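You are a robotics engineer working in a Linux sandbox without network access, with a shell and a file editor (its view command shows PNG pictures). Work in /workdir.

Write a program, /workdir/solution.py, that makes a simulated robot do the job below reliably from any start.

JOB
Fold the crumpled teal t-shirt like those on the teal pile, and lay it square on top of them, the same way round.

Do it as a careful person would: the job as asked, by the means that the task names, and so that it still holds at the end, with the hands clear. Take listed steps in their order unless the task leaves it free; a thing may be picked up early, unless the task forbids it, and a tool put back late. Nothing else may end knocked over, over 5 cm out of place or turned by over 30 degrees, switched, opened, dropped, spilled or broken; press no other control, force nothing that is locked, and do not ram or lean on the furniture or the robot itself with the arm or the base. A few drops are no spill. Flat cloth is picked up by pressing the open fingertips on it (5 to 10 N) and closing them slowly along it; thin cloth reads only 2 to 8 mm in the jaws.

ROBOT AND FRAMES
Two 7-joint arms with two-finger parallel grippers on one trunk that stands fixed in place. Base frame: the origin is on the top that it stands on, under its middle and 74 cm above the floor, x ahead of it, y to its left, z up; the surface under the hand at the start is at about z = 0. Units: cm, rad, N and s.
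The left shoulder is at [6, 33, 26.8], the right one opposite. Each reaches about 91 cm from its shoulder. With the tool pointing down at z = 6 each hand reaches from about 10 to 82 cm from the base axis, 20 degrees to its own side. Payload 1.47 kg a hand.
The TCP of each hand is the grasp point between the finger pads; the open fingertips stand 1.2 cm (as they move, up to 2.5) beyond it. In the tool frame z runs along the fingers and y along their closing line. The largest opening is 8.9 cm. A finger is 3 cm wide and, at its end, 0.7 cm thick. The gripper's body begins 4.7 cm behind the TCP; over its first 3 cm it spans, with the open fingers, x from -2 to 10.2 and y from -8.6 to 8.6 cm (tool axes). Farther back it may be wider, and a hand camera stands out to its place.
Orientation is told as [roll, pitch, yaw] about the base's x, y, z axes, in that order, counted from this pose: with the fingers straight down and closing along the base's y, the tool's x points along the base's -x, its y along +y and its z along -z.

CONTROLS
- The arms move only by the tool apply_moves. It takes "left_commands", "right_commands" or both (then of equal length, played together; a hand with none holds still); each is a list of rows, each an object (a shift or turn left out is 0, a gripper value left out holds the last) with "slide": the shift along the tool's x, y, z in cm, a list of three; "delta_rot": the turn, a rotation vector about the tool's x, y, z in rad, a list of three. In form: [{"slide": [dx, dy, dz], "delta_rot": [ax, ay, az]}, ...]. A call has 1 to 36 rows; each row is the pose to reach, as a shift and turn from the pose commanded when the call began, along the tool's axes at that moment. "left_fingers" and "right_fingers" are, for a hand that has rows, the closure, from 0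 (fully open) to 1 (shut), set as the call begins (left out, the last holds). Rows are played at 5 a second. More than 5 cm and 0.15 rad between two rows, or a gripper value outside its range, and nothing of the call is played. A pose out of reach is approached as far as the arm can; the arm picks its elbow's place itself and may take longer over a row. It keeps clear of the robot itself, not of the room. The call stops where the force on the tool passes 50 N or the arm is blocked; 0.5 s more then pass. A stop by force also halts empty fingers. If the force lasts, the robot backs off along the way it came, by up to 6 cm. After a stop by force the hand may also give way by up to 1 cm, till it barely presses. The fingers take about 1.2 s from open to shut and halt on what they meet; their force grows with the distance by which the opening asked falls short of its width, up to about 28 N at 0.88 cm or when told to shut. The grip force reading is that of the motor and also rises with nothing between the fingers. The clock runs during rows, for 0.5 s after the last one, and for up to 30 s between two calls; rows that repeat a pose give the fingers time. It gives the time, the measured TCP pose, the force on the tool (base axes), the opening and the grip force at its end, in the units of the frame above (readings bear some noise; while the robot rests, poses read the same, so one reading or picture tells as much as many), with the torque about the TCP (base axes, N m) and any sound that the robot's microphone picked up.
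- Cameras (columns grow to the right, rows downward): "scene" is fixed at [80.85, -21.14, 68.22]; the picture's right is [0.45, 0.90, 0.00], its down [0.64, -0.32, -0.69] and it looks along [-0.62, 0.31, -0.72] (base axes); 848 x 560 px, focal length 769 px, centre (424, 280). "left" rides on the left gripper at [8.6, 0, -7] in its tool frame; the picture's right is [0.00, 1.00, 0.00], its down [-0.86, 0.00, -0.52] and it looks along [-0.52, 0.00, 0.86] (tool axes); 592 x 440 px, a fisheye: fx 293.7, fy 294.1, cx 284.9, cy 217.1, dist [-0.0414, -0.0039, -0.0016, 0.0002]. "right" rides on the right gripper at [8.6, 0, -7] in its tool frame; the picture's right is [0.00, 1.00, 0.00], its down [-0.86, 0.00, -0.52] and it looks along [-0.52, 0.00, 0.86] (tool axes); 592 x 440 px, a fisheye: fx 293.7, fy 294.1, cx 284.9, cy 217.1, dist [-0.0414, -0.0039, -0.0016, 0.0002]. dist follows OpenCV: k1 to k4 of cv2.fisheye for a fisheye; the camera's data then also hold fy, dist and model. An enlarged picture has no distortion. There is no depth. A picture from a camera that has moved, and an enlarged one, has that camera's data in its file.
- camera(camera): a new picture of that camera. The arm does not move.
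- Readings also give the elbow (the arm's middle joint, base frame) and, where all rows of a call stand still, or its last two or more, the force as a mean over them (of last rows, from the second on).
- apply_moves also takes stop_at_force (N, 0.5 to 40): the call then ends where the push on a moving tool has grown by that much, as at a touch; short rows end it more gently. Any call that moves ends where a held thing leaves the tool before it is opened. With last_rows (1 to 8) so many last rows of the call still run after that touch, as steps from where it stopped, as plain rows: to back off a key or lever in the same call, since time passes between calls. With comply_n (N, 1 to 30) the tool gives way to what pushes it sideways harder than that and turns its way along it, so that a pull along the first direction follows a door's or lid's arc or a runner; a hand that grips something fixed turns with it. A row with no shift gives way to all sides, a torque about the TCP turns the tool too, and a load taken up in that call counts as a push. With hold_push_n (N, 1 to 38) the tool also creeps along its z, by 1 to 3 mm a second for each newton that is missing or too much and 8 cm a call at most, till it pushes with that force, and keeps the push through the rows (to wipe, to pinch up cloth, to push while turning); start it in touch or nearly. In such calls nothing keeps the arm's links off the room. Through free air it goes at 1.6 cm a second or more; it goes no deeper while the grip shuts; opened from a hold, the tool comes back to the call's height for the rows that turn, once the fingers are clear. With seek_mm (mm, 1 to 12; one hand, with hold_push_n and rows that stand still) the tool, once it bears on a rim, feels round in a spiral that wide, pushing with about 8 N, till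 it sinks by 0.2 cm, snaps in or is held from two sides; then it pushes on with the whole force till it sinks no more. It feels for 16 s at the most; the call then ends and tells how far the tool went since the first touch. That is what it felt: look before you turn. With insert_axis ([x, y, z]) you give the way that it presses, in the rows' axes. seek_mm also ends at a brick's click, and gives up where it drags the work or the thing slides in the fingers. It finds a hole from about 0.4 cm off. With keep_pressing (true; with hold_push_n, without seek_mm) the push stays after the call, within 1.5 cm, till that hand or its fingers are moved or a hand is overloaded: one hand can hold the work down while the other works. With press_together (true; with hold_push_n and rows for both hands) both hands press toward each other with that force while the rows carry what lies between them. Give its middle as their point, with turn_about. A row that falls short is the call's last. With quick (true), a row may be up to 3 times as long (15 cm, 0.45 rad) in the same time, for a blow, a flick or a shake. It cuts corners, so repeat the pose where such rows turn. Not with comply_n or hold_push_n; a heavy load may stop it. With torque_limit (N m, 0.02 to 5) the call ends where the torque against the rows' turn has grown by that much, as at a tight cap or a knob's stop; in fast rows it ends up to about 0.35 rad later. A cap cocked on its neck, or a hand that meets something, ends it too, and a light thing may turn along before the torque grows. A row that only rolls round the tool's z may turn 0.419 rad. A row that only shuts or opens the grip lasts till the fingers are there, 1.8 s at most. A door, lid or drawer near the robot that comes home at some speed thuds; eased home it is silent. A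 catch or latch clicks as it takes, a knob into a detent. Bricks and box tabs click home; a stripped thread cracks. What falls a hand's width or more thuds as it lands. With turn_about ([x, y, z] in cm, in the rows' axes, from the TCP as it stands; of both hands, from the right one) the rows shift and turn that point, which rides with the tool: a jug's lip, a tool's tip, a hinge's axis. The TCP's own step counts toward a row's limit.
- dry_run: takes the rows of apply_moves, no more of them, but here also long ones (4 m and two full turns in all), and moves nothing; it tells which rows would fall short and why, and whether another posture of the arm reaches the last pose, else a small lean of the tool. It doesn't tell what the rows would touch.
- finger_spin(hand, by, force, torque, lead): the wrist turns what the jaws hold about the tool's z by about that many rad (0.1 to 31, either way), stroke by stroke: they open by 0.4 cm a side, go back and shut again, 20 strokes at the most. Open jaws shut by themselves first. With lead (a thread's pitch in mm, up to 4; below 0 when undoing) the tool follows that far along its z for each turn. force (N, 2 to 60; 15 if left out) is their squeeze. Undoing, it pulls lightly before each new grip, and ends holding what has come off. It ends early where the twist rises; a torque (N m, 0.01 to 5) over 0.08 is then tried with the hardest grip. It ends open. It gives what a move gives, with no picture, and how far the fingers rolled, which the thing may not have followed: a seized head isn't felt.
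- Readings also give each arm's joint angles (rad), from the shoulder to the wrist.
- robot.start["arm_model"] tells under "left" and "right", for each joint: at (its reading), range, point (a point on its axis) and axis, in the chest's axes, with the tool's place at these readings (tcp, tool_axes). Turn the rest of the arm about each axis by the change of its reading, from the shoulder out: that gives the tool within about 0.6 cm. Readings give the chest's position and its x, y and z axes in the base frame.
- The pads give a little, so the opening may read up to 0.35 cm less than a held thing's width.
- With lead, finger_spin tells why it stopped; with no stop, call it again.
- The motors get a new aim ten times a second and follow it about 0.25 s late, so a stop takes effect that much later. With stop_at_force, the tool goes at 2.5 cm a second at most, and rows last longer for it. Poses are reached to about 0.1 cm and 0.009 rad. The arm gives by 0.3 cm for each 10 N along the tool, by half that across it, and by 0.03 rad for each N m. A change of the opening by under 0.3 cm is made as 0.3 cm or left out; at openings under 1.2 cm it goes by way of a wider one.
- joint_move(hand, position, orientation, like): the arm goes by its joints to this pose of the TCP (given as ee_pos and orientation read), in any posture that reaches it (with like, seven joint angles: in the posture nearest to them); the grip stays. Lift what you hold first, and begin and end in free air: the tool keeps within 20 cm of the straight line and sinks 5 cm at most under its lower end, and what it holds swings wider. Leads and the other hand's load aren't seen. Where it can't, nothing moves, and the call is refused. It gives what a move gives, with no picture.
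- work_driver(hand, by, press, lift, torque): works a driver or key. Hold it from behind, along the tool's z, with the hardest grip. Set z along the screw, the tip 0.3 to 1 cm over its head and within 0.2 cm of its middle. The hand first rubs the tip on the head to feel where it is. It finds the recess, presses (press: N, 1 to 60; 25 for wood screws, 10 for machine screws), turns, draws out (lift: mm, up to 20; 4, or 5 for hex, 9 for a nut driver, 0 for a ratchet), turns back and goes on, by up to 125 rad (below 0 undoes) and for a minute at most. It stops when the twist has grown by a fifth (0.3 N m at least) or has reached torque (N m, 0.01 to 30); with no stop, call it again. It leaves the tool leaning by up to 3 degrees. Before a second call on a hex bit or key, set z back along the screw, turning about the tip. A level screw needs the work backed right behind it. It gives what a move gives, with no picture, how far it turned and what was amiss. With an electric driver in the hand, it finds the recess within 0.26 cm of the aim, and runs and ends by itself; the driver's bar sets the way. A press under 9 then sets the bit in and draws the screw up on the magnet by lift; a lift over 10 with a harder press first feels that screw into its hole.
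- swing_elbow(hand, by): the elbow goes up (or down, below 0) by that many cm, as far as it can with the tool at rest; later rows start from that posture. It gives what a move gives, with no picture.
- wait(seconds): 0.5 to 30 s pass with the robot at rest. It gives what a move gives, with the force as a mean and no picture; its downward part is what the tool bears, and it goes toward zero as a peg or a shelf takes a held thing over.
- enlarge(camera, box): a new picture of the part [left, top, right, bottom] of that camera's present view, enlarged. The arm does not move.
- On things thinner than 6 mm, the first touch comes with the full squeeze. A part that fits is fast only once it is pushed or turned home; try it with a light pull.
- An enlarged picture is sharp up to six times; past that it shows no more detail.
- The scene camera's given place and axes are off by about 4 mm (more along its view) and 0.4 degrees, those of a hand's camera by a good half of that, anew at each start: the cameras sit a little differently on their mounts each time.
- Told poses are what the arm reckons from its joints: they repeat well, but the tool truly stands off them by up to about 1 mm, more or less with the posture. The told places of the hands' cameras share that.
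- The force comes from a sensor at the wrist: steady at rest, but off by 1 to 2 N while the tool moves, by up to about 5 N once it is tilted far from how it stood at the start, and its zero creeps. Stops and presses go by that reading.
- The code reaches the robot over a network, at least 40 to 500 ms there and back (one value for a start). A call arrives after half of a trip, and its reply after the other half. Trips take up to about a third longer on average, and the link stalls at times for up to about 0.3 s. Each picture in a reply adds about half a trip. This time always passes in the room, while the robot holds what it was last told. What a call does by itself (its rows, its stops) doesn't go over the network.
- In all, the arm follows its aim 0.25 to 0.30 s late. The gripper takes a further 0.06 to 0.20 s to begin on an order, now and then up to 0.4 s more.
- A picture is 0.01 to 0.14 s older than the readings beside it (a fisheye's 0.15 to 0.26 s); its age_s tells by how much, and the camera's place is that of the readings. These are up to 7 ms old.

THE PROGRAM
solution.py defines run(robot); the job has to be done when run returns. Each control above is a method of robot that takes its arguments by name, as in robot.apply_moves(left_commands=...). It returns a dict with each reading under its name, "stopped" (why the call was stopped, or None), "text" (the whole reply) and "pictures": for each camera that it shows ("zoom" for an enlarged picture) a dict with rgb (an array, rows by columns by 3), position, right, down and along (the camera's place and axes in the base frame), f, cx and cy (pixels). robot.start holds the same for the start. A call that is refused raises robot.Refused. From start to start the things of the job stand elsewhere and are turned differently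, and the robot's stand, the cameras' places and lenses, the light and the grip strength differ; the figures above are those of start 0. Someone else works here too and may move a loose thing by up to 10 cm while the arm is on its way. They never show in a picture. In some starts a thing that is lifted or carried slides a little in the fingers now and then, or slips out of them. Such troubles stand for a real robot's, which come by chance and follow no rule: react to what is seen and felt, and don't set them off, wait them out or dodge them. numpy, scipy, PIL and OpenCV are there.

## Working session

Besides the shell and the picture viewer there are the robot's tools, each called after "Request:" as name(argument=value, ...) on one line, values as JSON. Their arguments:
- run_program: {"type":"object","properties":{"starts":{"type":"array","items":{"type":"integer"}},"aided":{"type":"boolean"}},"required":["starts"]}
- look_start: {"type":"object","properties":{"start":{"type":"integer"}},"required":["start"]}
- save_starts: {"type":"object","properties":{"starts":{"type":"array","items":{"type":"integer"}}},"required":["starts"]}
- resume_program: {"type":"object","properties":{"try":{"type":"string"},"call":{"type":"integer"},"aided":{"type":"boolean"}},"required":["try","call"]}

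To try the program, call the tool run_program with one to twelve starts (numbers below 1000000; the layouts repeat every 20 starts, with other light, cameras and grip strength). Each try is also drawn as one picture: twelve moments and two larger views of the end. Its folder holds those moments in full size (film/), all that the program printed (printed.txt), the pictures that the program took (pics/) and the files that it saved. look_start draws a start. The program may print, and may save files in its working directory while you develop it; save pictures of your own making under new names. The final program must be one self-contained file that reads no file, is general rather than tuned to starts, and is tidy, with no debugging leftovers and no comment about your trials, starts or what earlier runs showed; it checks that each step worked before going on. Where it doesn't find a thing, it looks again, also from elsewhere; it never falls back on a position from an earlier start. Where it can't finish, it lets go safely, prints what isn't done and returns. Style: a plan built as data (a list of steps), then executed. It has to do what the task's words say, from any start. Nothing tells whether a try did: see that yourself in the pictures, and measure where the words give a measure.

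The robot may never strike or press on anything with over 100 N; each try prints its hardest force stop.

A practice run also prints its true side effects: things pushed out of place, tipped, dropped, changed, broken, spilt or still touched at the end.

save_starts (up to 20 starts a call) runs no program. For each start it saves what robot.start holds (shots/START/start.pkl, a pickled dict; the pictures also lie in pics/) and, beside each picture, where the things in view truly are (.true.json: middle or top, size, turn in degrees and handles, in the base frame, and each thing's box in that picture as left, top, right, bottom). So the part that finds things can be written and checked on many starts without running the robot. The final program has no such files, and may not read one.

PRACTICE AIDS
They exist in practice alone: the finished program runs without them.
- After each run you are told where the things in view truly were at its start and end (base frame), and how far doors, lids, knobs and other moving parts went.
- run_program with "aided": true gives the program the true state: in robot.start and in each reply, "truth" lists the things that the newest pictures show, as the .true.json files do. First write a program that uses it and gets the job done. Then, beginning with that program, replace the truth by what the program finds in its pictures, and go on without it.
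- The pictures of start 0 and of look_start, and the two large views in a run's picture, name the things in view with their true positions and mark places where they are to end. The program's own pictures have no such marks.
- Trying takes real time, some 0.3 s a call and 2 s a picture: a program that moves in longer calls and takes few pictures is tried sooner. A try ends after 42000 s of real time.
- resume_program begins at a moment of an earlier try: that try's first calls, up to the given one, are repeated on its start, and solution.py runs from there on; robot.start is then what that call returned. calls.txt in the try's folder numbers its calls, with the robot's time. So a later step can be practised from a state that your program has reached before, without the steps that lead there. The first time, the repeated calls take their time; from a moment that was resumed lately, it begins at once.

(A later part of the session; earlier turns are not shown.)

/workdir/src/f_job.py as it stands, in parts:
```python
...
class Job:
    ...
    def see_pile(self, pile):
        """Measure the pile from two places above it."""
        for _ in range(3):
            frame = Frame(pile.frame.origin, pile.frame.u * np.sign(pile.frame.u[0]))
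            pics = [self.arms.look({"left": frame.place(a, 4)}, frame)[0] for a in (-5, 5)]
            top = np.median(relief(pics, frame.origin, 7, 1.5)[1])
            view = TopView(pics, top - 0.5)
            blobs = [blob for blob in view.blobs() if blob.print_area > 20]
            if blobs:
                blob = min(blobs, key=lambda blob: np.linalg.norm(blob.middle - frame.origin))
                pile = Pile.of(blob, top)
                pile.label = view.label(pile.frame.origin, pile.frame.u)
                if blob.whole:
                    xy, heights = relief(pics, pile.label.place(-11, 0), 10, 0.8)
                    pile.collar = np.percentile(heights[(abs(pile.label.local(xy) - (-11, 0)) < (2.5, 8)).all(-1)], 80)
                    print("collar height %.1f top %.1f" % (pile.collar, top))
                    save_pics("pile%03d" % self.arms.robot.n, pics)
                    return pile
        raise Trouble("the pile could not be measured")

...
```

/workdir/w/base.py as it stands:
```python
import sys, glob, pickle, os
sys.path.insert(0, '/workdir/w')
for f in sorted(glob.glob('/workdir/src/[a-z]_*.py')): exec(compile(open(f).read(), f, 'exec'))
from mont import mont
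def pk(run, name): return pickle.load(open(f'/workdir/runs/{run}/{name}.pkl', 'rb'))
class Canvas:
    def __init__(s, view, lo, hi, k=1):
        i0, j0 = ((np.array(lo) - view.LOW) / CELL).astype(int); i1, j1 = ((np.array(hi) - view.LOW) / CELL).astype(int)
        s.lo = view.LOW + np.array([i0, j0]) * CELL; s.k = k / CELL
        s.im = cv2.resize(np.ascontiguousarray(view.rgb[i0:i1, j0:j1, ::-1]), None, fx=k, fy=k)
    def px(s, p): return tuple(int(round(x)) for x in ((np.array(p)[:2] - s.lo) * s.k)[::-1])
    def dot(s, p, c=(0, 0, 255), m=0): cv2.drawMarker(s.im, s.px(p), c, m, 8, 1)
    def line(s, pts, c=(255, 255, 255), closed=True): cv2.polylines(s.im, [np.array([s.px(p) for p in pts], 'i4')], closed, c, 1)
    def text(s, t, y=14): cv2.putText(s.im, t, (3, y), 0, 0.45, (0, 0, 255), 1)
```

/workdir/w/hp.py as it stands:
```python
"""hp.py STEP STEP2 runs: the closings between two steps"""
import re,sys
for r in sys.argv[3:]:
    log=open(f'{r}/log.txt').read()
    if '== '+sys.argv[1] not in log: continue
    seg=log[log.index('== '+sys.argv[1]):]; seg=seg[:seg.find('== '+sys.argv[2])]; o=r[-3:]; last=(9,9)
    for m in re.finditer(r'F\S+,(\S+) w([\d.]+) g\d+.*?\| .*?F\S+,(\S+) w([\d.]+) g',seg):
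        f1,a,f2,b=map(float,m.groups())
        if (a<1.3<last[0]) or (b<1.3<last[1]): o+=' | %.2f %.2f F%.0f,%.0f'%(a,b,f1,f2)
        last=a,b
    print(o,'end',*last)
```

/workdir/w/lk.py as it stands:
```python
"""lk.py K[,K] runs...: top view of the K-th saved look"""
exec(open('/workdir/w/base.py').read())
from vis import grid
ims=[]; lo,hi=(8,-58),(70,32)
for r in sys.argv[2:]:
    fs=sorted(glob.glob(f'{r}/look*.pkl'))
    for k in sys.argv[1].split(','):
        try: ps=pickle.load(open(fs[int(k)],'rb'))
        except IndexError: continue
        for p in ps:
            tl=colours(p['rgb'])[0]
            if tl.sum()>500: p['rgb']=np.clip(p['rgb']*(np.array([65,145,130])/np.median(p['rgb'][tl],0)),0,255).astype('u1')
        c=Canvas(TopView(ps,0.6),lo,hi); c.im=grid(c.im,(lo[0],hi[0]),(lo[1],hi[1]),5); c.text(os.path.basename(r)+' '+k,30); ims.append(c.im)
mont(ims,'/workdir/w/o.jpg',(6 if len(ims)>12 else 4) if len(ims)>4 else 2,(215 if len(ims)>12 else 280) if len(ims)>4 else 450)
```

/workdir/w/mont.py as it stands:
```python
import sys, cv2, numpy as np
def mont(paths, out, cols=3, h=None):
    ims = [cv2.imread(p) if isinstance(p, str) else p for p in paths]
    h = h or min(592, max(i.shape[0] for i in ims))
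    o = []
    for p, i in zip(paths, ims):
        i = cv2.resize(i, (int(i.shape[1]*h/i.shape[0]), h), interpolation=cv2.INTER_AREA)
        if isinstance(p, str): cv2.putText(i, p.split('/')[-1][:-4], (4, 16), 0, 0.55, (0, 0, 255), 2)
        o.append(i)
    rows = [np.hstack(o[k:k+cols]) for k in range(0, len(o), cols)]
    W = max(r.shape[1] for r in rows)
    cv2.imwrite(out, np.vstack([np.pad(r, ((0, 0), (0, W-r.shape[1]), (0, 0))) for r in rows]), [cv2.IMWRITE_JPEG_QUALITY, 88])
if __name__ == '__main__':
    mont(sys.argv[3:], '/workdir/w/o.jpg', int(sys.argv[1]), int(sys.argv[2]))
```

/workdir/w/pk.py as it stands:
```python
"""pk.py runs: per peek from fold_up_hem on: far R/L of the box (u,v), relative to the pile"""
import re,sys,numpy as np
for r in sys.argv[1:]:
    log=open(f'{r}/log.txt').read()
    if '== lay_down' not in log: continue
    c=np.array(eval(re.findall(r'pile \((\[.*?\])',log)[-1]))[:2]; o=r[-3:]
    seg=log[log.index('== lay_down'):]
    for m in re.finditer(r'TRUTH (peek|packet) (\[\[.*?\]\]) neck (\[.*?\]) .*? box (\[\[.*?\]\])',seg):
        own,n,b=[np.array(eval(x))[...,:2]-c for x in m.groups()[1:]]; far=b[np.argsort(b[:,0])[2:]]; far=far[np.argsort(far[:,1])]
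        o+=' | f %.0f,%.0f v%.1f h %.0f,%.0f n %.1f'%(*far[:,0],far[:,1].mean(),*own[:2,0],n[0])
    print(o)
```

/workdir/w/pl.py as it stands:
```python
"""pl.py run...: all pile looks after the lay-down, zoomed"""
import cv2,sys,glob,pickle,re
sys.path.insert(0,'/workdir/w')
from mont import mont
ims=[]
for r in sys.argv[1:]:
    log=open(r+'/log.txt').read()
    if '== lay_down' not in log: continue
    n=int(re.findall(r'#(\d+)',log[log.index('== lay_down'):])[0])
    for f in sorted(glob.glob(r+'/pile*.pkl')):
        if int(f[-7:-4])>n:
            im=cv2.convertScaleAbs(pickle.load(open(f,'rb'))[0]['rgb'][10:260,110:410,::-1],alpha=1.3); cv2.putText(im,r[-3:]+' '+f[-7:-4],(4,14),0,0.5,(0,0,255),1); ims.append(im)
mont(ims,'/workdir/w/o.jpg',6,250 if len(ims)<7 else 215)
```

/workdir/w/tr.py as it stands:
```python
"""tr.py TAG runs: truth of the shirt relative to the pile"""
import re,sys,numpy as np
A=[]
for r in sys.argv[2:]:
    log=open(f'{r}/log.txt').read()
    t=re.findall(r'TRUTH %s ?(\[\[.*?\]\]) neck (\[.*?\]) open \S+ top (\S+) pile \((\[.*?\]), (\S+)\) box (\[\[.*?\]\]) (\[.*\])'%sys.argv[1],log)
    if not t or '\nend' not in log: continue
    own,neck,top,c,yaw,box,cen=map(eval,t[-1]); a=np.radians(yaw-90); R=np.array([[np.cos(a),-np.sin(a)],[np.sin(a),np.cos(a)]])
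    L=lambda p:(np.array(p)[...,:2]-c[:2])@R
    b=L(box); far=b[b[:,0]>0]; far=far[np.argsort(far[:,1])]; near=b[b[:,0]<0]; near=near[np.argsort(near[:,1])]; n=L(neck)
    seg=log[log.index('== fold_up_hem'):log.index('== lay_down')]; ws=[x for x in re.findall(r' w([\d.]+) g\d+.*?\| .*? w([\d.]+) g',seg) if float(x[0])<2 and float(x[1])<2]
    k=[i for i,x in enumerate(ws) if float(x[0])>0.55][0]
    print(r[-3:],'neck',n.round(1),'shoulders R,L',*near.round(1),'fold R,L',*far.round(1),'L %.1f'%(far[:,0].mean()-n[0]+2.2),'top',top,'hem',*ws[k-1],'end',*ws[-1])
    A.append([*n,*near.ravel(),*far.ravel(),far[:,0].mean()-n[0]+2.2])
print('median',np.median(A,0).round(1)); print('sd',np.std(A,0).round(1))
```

View /workdir/w/o.jpg

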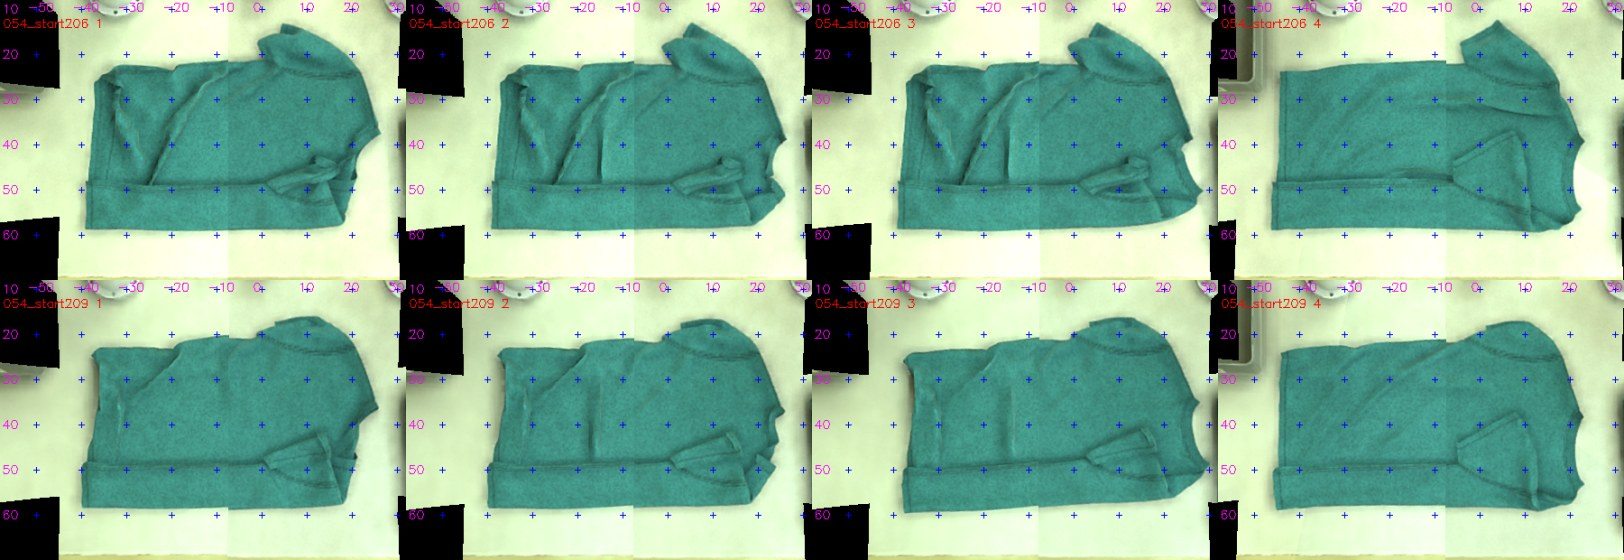

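Request:
run_program(starts=[220,221,222,224,227,228,230,231,232,233,235,239], aided=true)

```text
start 220: the program ran to its end; ended at 231 s after 144 calls; force stops 0; side effects: none; picture: runs/059_start220/film.png
truly, at the start (base frame, cm): teal t-shirt middle [47.2, 4.0, 2.0], its own corners (two of the hem, then the upper outer ends) [[60.3, 6.1, 0.2], [56.1, 9.0, 0.2], [55.6, 5.8, 0.5], [50.9, 10.1, 6.8]], the middle of its top edge [44.0, -20.5, 0.8], 26% lying open; folded teal t-shirt middle [47.0, 45.0, 2.9], turned 91.0 degrees; folded teal t-shirt middle [46.4, 45.7, 0.9], turned 89.0 degrees
truly, at the end (base frame, cm): teal t-shirt middle [47.4, 44.1, 5.4], its own corners (two of the hem, then the upper outer ends) [[31.5, 37.3, 4.6], [34.4, 58.5, 4.2], [45.4, 43.2, 4.9], [43.8, 46.8, 5.3]], the middle of its top edge [30.2, 46.6, 4.5], 28% lying open; folded teal t-shirt middle [47.0, 44.9, 2.9], turned 91.0 degrees; folded teal t-shirt middle [46.4, 45.7, 0.9], turned 89.0 degrees

start 221: the program ran to its end; ended at 278 s after 166 calls; force stops 0; side effects: none; picture: runs/059_start221/film.png
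truly, at the start (base frame, cm): teal t-shirt middle [46.5, -11.9, 2.0], its own corners (two of the hem, then the upper outer ends) [[59.4, -9.2, 0.2], [55.0, -6.4, 0.2], [54.7, -9.7, 0.5], [49.8, -5.6, 6.8]], the middle of its top edge [44.5, -36.6, 0.8], 26% lying open; folded teal t-shirt middle [42.0, 34.9, 2.9], turned 91.0 degrees; folded teal t-shirt middle [41.4, 35.7, 0.9], turned 89.0 degrees
truly, at the end (base frame, cm): teal t-shirt middle [43.5, 35.2, 5.8], its own corners (two of the hem, then the upper outer ends) [[27.8, 25.8, 4.2], [32.7, 40.0, 4.3], [40.1, 34.7, 4.4], [47.5, 34.0, 7.6]], the middle of its top edge [25.2, 35.7, 4.1], 28% lying open; folded teal t-shirt middle [42.0, 34.9, 2.9], turned 91.0 degrees; folded teal t-shirt middle [41.4, 35.7, 0.9], turned 89.0 degrees
open the collar: the collar lies folded over
open the collar: the collar lies folded over

start 222: the program ran to its end; ended at 251 s after 148 calls; force stops 0; side effects: none; picture: runs/059_start222/film.png
truly, at the start (base frame, cm): teal t-shirt middle [48.5, 1.2, 2.0], its own corners (two of the hem, then the upper outer ends) [[61.0, 5.4, 0.2], [56.3, 7.6, 0.2], [56.4, 4.4, 0.5], [51.0, 7.8, 6.8]], the middle of its top edge [49.3, -23.5, 0.8], 26% lying open; folded teal t-shirt middle [47.0, 45.0, 2.9], turned 91.0 degrees; folded teal t-shirt middle [46.4, 45.7, 0.9], turned 89.0 degrees
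truly, at the end (base frame, cm): teal t-shirt middle [44.2, 45.1, 5.3], its own corners (two of the hem, then the upper outer ends) [[28.2, 37.8, 4.2], [28.7, 53.1, 3.4], [44.1, 45.9, 4.4], [41.7, 46.5, 5.5]], the middle of its top edge [28.6, 46.5, 3.7], 28% lying open; folded teal t-shirt middle [47.1, 45.0, 2.9], turned 91.0 degrees; folded teal t-shirt middle [46.4, 45.7, 0.9], turned 89.0 degrees

start 224: the program ran to its end; ended at 288 s after 159 calls; force stops 0; side effects: none; picture: runs/059_start224/film.png
truly, at the start (base frame, cm): teal t-shirt middle [47.1, 2.4, 2.0], its own corners (two of the hem, then the upper outer ends) [[60.2, 3.5, 0.2], [56.3, 6.8, 0.2], [55.5, 3.6, 0.5], [51.2, 8.2, 6.8]], the middle of its top edge [41.9, -21.8, 0.8], 26% lying open; folded teal t-shirt middle [47.0, 50.0, 2.9], turned 91.0 degrees; folded teal t-shirt middle [46.4, 50.7, 0.9], turned 89.0 degrees
truly, at the end (base frame, cm): teal t-shirt middle [45.6, 49.3, 5.3], its own corners (two of the hem, then the upper outer ends) [[30.7, 42.7, 4.7], [33.4, 63.4, 4.5], [46.0, 50.7, 4.5], [41.5, 51.8, 5.3]], the middle of its top edge [28.6, 51.2, 4.0], 30% lying open; folded teal t-shirt middle [47.0, 50.0, 2.9], turned 91.0 degrees; folded teal t-shirt middle [46.4, 50.7, 0.9], turned 89.0 degrees

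start 227: the program ran to its end; ended at 244 s after 146 calls; force stops 0; side effects: none; picture: runs/059_start227/film.png
truly, at the start (base frame, cm): teal t-shirt middle [49.2, -9.0, 2.0], its own corners (two of the hem, then the upper outer ends) [[62.4, -8.9, 0.2], [58.7, -5.4, 0.2], [57.7, -8.5, 0.5], [53.7, -3.5, 6.8]], the middle of its top edge [42.3, -32.8, 0.8], 26% lying open; folded teal t-shirt middle [47.0, 35.0, 2.9], turned 91.0 degrees
truly, at the end (base frame, cm): teal t-shirt middle [46.3, 32.7, 5.3], its own corners (two of the hem, then the upper outer ends) [[29.8, 25.6, 4.2], [30.4, 42.3, 5.1], [43.4, 30.6, 4.8], [48.2, 29.9, 4.7]], the middle of its top edge [29.8, 33.3, 4.9], 29% lying open; folded teal t-shirt middle [47.2, 34.9, 2.9], turned 91.0 degrees; folded teal t-shirt middle [46.5, 35.7, 0.9], turned 89.0 degrees

start 228: the program ran to its end; ended at 206 s after 135 calls; force stops 0; side effects: none; picture: runs/059_start228/film.png
truly, at the start (base frame, cm): teal t-shirt middle [43.0, 5.1, 2.0], its own corners (two of the hem, then the upper outer ends) [[55.2, 10.2, 0.2], [50.4, 12.0, 0.2], [50.7, 8.8, 0.5], [45.1, 11.9, 6.8]], the middle of its top edge [45.5, -19.5, 0.8], 26% lying open; folded teal t-shirt middle [42.0, 49.9, 2.9], turned 91.0 degrees
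truly, at the end (base frame, cm): teal t-shirt middle [42.2, -8.5, 0.6], its own corners (two of the hem, then the upper outer ends) [[52.4, -45.0, 1.0], [27.4, -43.3, 0.2], [16.0, 7.6, 0.1], [39.0, 10.5, 0.7]], the middle of its top edge [46.5, 21.7, 0.2], 69% lying open; folded teal t-shirt middle [42.0, 49.9, 2.9], turned 91.0 degrees; folded teal t-shirt middle [41.4, 50.7, 0.9], turned 89.0 degrees; laundry tote middle [9.0, -55.0, 4.3], turned 0.0 degrees
open the collar: the collar lies folded over
open the collar: the collar lies folded over
hang it smooth: the shirt does not lie spread out face down
hang it smooth: the shirt does not lie spread out face down
Gave up: the shirt does not lie spread out face down. Not done: hang it smooth; fold the near side in; turn the sleeve in; bring the hem within reach;

start 230: the program ran to its end; ended at 285 s after 142 calls; force stops 0; side effects: none; picture: runs/059_start230/film.png
truly, at the start (base frame, cm): teal t-shirt middle [45.5, -2.1, 2.0], its own corners (two of the hem, then the upper outer ends) [[58.3, 0.7, 0.2], [53.9, 3.4, 0.2], [53.7, 0.1, 0.5], [48.7, 4.2, 6.8]], the middle of its top edge [43.7, -26.8, 0.8], 26% lying open; folded teal t-shirt middle [47.0, 45.0, 2.9], turned 91.0 degrees; folded teal t-shirt middle [46.4, 45.7, 0.9], turned 89.0 degrees
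truly, at the end (base frame, cm): teal t-shirt middle [46.4, 43.5, 5.2], its own corners (two of the hem, then the upper outer ends) [[30.5, 34.1, 5.3], [31.5, 54.8, 6.5], [42.1, 41.7, 4.8], [44.0, 46.6, 5.9]], the middle of its top edge [31.1, 45.2, 4.2], 28% lying open; folded teal t-shirt middle [46.9, 44.9, 2.9], turned 91.0 degrees; folded teal t-shirt middle [46.3, 45.7, 0.9], turned 89.0 degrees

start 231: the program ran to its end; ended at 235 s after 147 calls; force stops 0; side effects: none; picture: runs/059_start231/film.png
truly, at the start (base frame, cm): teal t-shirt middle [44.0, 2.6, 2.0], its own corners (two of the hem, then the upper outer ends) [[57.2, 3.2, 0.2], [53.3, 6.6, 0.2], [52.5, 3.5, 0.5], [48.2, 8.3, 6.8]], the middle of its top edge [38.1, -21.4, 0.8], 26% lying open; folded teal t-shirt middle [42.0, 44.9, 2.9], turned 91.0 degrees; folded teal t-shirt middle [41.4, 45.7, 0.9], turned 89.0 degrees
truly, at the end (base frame, cm): teal t-shirt middle [45.3, 44.5, 5.2], its own corners (two of the hem, then the upper outer ends) [[33.0, 36.5, 6.1], [33.0, 53.5, 4.1], [40.8, 43.3, 5.0], [37.2, 44.8, 6.2]], the middle of its top edge [27.9, 43.8, 4.1], 31% lying open; folded teal t-shirt middle [42.0, 44.9, 2.9], turned 91.0 degrees; folded teal t-shirt middle [41.4, 45.7, 0.9], turned 89.0 degrees

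start 232: the program ran to its end; ended at 251 s after 150 calls; force stops 0; side effects: none; picture: runs/059_start232/film.png
truly, at the start (base frame, cm): teal t-shirt middle [43.6, -1.8, 2.0], its own corners (two of the hem, then the upper outer ends) [[56.6, 0.2, 0.2], [52.4, 3.2, 0.2], [51.9, -0.1, 0.5], [47.2, 4.3, 6.8]], the middle of its top edge [40.2, -26.3, 0.8], 26% lying open; folded teal t-shirt middle [37.0, 44.9, 2.9], turned 91.0 degrees
truly, at the end (base frame, cm): teal t-shirt middle [37.5, 44.1, 5.3], its own corners (two of the hem, then the upper outer ends) [[20.5, 36.3, 5.3], [26.0, 54.0, 5.0], [34.7, 44.2, 5.8], [31.1, 48.6, 5.6]], the middle of its top edge [19.9, 43.8, 4.1], 29% lying open; folded teal t-shirt middle [37.0, 44.9, 2.9], turned 91.0 degrees; folded teal t-shirt middle [36.4, 45.7, 0.9], turned 89.0 degrees

start 233: the program ran to its end; ended at 285 s after 168 calls; force stops 0; side effects: none; picture: runs/059_start233/film.png
truly, at the start (base frame, cm): teal t-shirt middle [47.3, 2.7, 2.0], its own corners (two of the hem, then the upper outer ends) [[60.5, 3.3, 0.2], [56.6, 6.7, 0.1], [55.8, 3.6, 0.5], [51.5, 8.4, 6.8]], the middle of its top edge [41.4, -21.3, 0.8], 26% lying open; folded teal t-shirt middle [47.0, 45.0, 2.9], turned 91.0 degrees
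truly, at the end (base frame, cm): teal t-shirt middle [49.5, 46.6, 5.6], its own corners (two of the hem, then the upper outer ends) [[34.5, 41.6, 4.9], [37.5, 51.6, 4.4], [46.4, 45.9, 4.4], [52.3, 48.7, 7.0]], the middle of its top edge [31.7, 45.1, 4.1], 27% lying open; folded teal t-shirt middle [44.6, 45.0, 2.9], turned 91.0 degrees; folded teal t-shirt middle [44.0, 45.8, 0.9], turned 89.0 degrees
open the collar: the collar lies folded over
open the collar: the collar lies folded over

start 235: the program ran to its end; ended at 194 s after 117 calls; force stops 0; side effects: none; picture: runs/059_start235/film.png
truly, at the start (base frame, cm): teal t-shirt middle [48.3, 0.2, 2.0], its own corners (two of the hem, then the upper outer ends) [[61.4, 2.3, 0.2], [57.1, 5.3, 0.2], [56.7, 2.0, 0.5], [51.9, 6.3, 6.8]], the middle of its top edge [45.2, -24.4, 0.8], 26% lying open; folded teal t-shirt middle [47.0, 45.0, 2.9], turned 91.0 degrees
truly, at the end (base frame, cm): teal t-shirt middle [44.8, -8.5, 0.9], its own corners (two of the hem, then the upper outer ends) [[49.3, -45.3, 1.6], [31.3, -40.4, 1.5], [47.1, 6.0, 2.6], [36.4, 8.8, 1.1]], the middle of its top edge [45.2, 20.1, 0.2], 47% lying open
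open the collar: the collar lies folded over
open the collar: the collar lies folded over
bring the hem within reach: a pose is out of reach
Gave up: a pose is out of reach. Not done: bring the hem within reach; fold the hem up; lay the shirt on the pile; draw it square.

start 239: the program ran to its end; ended at 274 s after 144 calls; force stops 0; side effects: none; picture: runs/059_start239/film.png
truly, at the start (base frame, cm): teal t-shirt middle [41.6, 6.7, 2.0], its own corners (two of the hem, then the upper outer ends) [[54.1, 11.0, 0.2], [49.4, 13.2, 0.2], [49.5, 9.9, 0.5], [44.1, 13.3, 6.8]], the middle of its top edge [42.7, -18.0, 0.8], 26% lying open
truly, at the end (base frame, cm): teal t-shirt middle [44.5, 49.0, 5.2], its own corners (two of the hem, then the upper outer ends) [[31.2, 43.0, 4.6], [33.6, 57.8, 4.4], [38.5, 48.6, 5.4], [37.7, 54.6, 5.1]], the middle of its top edge [25.2, 50.5, 4.1], 29% lying open; folded teal t-shirt middle [42.0, 50.0, 2.9], turned 91.0 degrees; folded teal t-shirt middle [41.4, 50.7, 0.9], turned 89.0 degrees
```

```bash
cd /workdir; python3 w/tr.py "" runs/059_*; python3 w/pk.py runs/059_* | cut -d'|' -f1,2,3,5,6,7; for r in runs/059_*; do echo ${r: -3} $(grep -h "^label\|^collar height\|^felt" $r/log.txt | cut -c1-26 | sed 's/collar height/ch/; s/ top.*//; s/\(felt ....\).*/\1/'); done; python3 w/hp.py draw_shoulders zzz runs/059_*; python3 w/pl.py runs/059_*
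```

```text
220 neck [-16.8   2. ] shoulders R,L [-15.7 -14.5] [-16.2  12. ] fold R,L [ 14.  -15.7] [14.6 13.7] L 33.3 top 8.3 hem 0.24 0.32 end 0.76 0.52
221 neck [-16.8   1.1] shoulders R,L [-14.  -15.1] [-16.   12.3] fold R,L [ 14.7 -12.5] [14.8 15.5] L 33.7 top 8.9 hem 0.2 0.24 end 0.72 0.48
222 neck [-18.5   1.8] shoulders R,L [-17.4 -13.8] [-18.4  14.7] fold R,L [ 12.  -13.7] [11.7 14. ] L 32.5 top 7.8 hem 0.32 0.27 end 0.57 0.51
224 neck [-18.4   1.5] shoulders R,L [-17.9 -13.6] [-16.9  14.2] fold R,L [ 12.8 -16.4] [13.1 13. ] L 33.5 top 8.0 hem 0.24 0.27 end 0.65 0.41
227 neck [-17.4  -1.3] shoulders R,L [-16.5 -15.8] [-15.9  12.7] fold R,L [ 13.7 -16. ] [12.7 14.5] L 32.8 top 9.0 hem 0.35 0.32 end 0.67 0.38
230 neck [-15.8   0.6] shoulders R,L [-15.2 -16.8] [-16.1  13.7] fold R,L [ 13.7 -16.1] [13.9 12.9] L 31.8 top 8.6 hem 0.33 0.33 end 0.81 0.64
231 neck [-14.1  -0.9] shoulders R,L [-13.2 -15.5] [-13.4  13.2] fold R,L [ 18.5 -15.6] [19.3 15.3] L 35.2 top 7.9 hem 0.4 0.36 end 0.69 0.73
232 neck [-17.1  -0.8] shoulders R,L [-17.2 -14.6] [-15.4  13.6] fold R,L [ 13.9 -14.6] [17.6 12.5] L 35.1 top 7.7 hem 0.19 0.32 end 0.64 0.77
233 neck [-12.9   0.3] shoulders R,L [-11.5 -11.1] [-12.4  13.8] fold R,L [20.  -9.9] [16.7 17.3] L 33.5 top 8.1 hem 0.25 0.25 end 0.83 0.65
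239 neck [-16.8   0.8] shoulders R,L [-14.9 -13.3] [-15.1  12.8] fold R,L [ 16.1 -16.2] [19.8 11.1] L 36.9 top 7.9 hem 0.24 0.24 end 0.68 0.76
median [-16.8   0.7 -15.4 -14.6 -15.9  13.4  14.  -15.7  14.7  13.9  33.5]
sd [1.7 1.1 1.9 1.5 1.6 0.8 2.4 2.  2.6 1.7 1.4]
220 | f 26,21 v1.1 h 17,18 n 19.1 | f 21,18 v0.3 h -8,-6 n -5.7 | f 21,18 v0.3 h -9,-6 n -9.9 | f 21,18 v0.3 h -9,-6 n -8.2 | f 14,14 v-0.8 h -16,-13 n -16.8
221 | f 22,22 v1.0 h 16,19 n 19.5 | f 17,18 v1.3 h -8,-5 n -6.0 | f 17,18 v1.2 h -8,-5 n -10.5 | f 17,18 v1.2 h -8,-5 n -9.7 | f 15,14 v1.8 h -14,-9 n -16.8
222 | f 26,25 v1.5 h 16,18 n 19.4 | f 23,21 v0.8 h -8,-7 n -5.3 | f 23,21 v0.8 h -9,-7 n -8.5 | f 23,21 v0.8 h -7,-6 n -4.9 | f 12,12 v0.4 h -19,-18 n -18.5
224 | f 23,19 v0.5 h 10,12 n 13.5 | f 19,16 v-0.2 h -7,-8 n -6.5 | f 19,16 v-0.2 h -7,-8 n -10.2 | f 19,16 v-0.1 h -7,-8 n -10.2 | f 13,13 v-1.5 h -16,-14 n -18.4
227 | f 24,23 v0.1 h 15,17 n 19.6 | f 19,18 v0.6 h -9,-9 n -6.1 | f 19,18 v0.6 h -9,-10 n -9.3 | f 19,18 v0.5 h -8,-9 n -8.1 | f 14,12 v-0.5 h -17,-17 n -17.4
230 | f 25,25 v0.9 h 16,19 n 18.3 | f 22,20 v1.0 h -9,-7 n -6.6 | f 22,20 v1.0 h -10,-9 n -8.3 | f 22,20 v1.0 h -10,-7 n -8.5 | f 14,14 v-1.4 h -16,-15 n -15.8
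231 | f 25,25 v-0.3 h 18,17 n 17.6 | f 20,21 v0.1 h -7,-8 n -7.1 | f 20,21 v0.1 h -8,-9 n -10.4 | f 20,21 v0.1 h -8,-9 n -10.5 | f 19,19 v0.2 h -9,-9 n -14.1
232 | f 26,26 v-0.6 h 15,18 n 19.9 | f 21,21 v0.6 h -9,-7 n -5.2 | f 21,21 v0.6 h -10,-8 n -10.1 | f 21,21 v0.6 h -9,-8 n -9.8 | f 14,17 v-0.8 h -16,-11 n -17.1
233 | f 29,30 v-0.5 h 18,20 n 22.2 | f 23,22 v1.0 h -7,-2 n -2.8 | f 23,22 v0.9 h -7,-2 n -7.5 | f 23,22 v1.1 h -6,-1 n -6.6 | f 20,16 v4.1 h -10,-7 n -12.9
239 | f 25,26 v-2.8 h 13,17 n 18.7 | f 20,21 v-2.6 h -10,-8 n -6.0 | f 20,21 v-2.6 h -11,-9 n -11.7 | f 20,21 v-2.6 h -11,-8 n -11.1 | f 16,20 v-2.2 h -11,-8 n -16.8
220 ch 4.8 felt 3.70 ch 3.8 ch 6.4 label [5.7 1.06] 2.3 ch 6.2 label [-1.72 0.78] -1.4
221 ch 2.8 felt 3.73 ch 3.0 ch 5.8 label [ 4.9 -0.37] 2.0 ch 4.4 label [-1.62 -0.6 ] 1.1
222 ch 3.2 felt 3.70 ch 3.0 ch 5.6 label [7.33 2.02] 3.1 ch 7.4 label [-3.72 1.31] -178.1
224 ch 3.4 felt 3.72 ch 4.2 ch 7.2 label [5.67 0.69] 6.3 ch 6.8 label [-2.66 0.06] -3.0
227 ch 3.0 felt 3.67 ch 2.6 ch 6.4 label [5.46 0.03] 5.4 ch 5.8 label [-1.85 -1.66] 2.2
228 ch 3.0 felt 3.73
230 ch 3.2 felt 3.76 ch 3.0 ch 6.4 label [5.15 0.84] 2.8 ch 6.6 label [-2.1 -0.48] -0.6
231 ch 3.6 felt 3.73 ch 3.4 ch 6.0 label [ 3.54 -0.87] 1.2 ch 5.6 label [-0.63 -1.5 ] 2.6
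232 ch 3.8 felt 3.74 ch 3.4 ch 6.4 label [ 5.34 -1.42] 0.4 ch 6.2 label [-1.89 -1.98] -2.2
233 ch 3.4 felt 3.71 ch 3.2 ch 6.4 label [ 4.74 -0.57] -2.6 ch 7.0 label [-0.89 0.81] 4.7
235 ch 2.4 felt 3.65
239 ch 3.0 felt 3.73 ch 3.0 ch 5.4 label [ 3.9 -0.78] -3.1 ch 5.0 label [-1.23 -1.01] -0.6
220 | 0.56 0.41 F10,9 end 8.88 5.52
221 | 0.43 0.29 F7,3 end 8.83 5.47
222 | 0.89 0.97 F8,7 end 8.88 5.43
224 | 0.43 0.65 F8,5 end 8.83 5.48
227 | 0.51 0.61 F8,8 end 8.9 5.5
230 | 0.52 0.40 F8,5 end 8.84 5.53
231 | 0.23 0.23 F9,4 end 8.88 5.45
232 | 0.38 0.61 F6,8 end 8.9 5.47
233 | 0.61 0.00 F11,4 | 0.58 0.25 F10,5 end 8.89 5.47
239 | 0.40 0.32 F8,5 end 8.88 5.48
```

View /workdir/w/o.jpg

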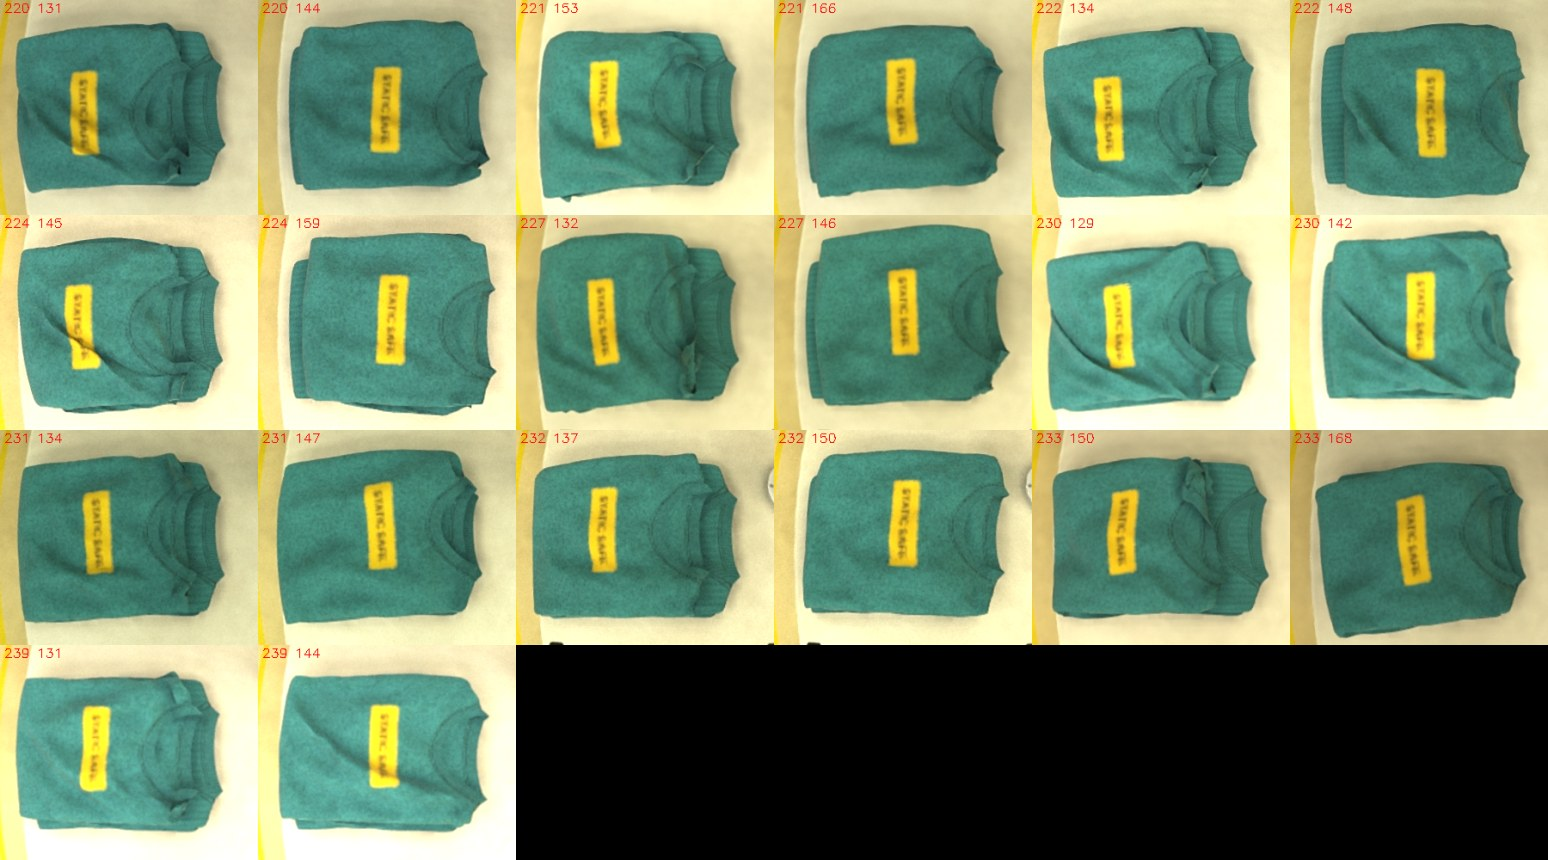

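```bash
cd /workdir && python3 w/lk.py 1,2,3,4 runs/059_start221 runs/059_start228 runs/059_start233 runs/059_start235; grep -o "^== .*\|pile (\[[0-9., ]*" runs/059_start233/log.txt | uniq | tail -12 | tr '\n' ' '; sed -n '/== bring_hem/,$p' runs/059_start235/log.txt | head -5 | cut -c1-420
```

```text
pile ([47.0, 45.0, 2.9 == lift_packet pile ([47.0, 45.0, 2.9 == lay_down_packet pile ([47.0, 45.0, 2.9 pile ([44.4, 45.0, 2.9 == see_packet pile ([44.4, 45.0, 2.9 == draw_shoulders pile ([44.6, 45.0, 2.9 == see_packet pile ([44.6, 45.0, 2.9 == bring_hem_nearer
carry 16
#107 t=182 apply 33.0,-23.2,23.4 o-0.09,0.02,1.58 F0.9,0.2,-0.4 w4.39 g0 j0.9,0.5,0.3,1.4,-0.2,1.2,-0.3 e16,17,50 | 56.3,-25.5,22.7 o-0.09,0.01,-1.55 F0.4,0.2,0.0 w4.39 g0 j0.1,0.2,-0.0,1.8,0.0,1.3,-1.5 e17,-31,54 left hand out of reach, approached as far as the arm can: row 11 (row 11: the arm would meet the other arm; short by 3.1 cm and 0.017 rad)
#108 t=183 apply 33.0,-23.2,23.5 o-0.10,0.02,1.58 F0.5,0.1,0.1 w4.39 g0 j0.9,0.5,0.3,1.4,-0.2,1.2,-0.3 e16,17,50 | 56.3,-25.7,22.4 o-0.10,-0.00,-1.55 F0.1,0.0,0.1 w4.39 g0 j0.1,0.2,0.1,1.8,-0.0,1.3,-1.4 e17,-32,54 left hand out of reach, approached as far as the arm can: row 1 (row 1: the arm would meet the other arm; short by 3.0 cm and 0.017 rad)
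SAY bring the hem within reach: a pose is out of reach
```

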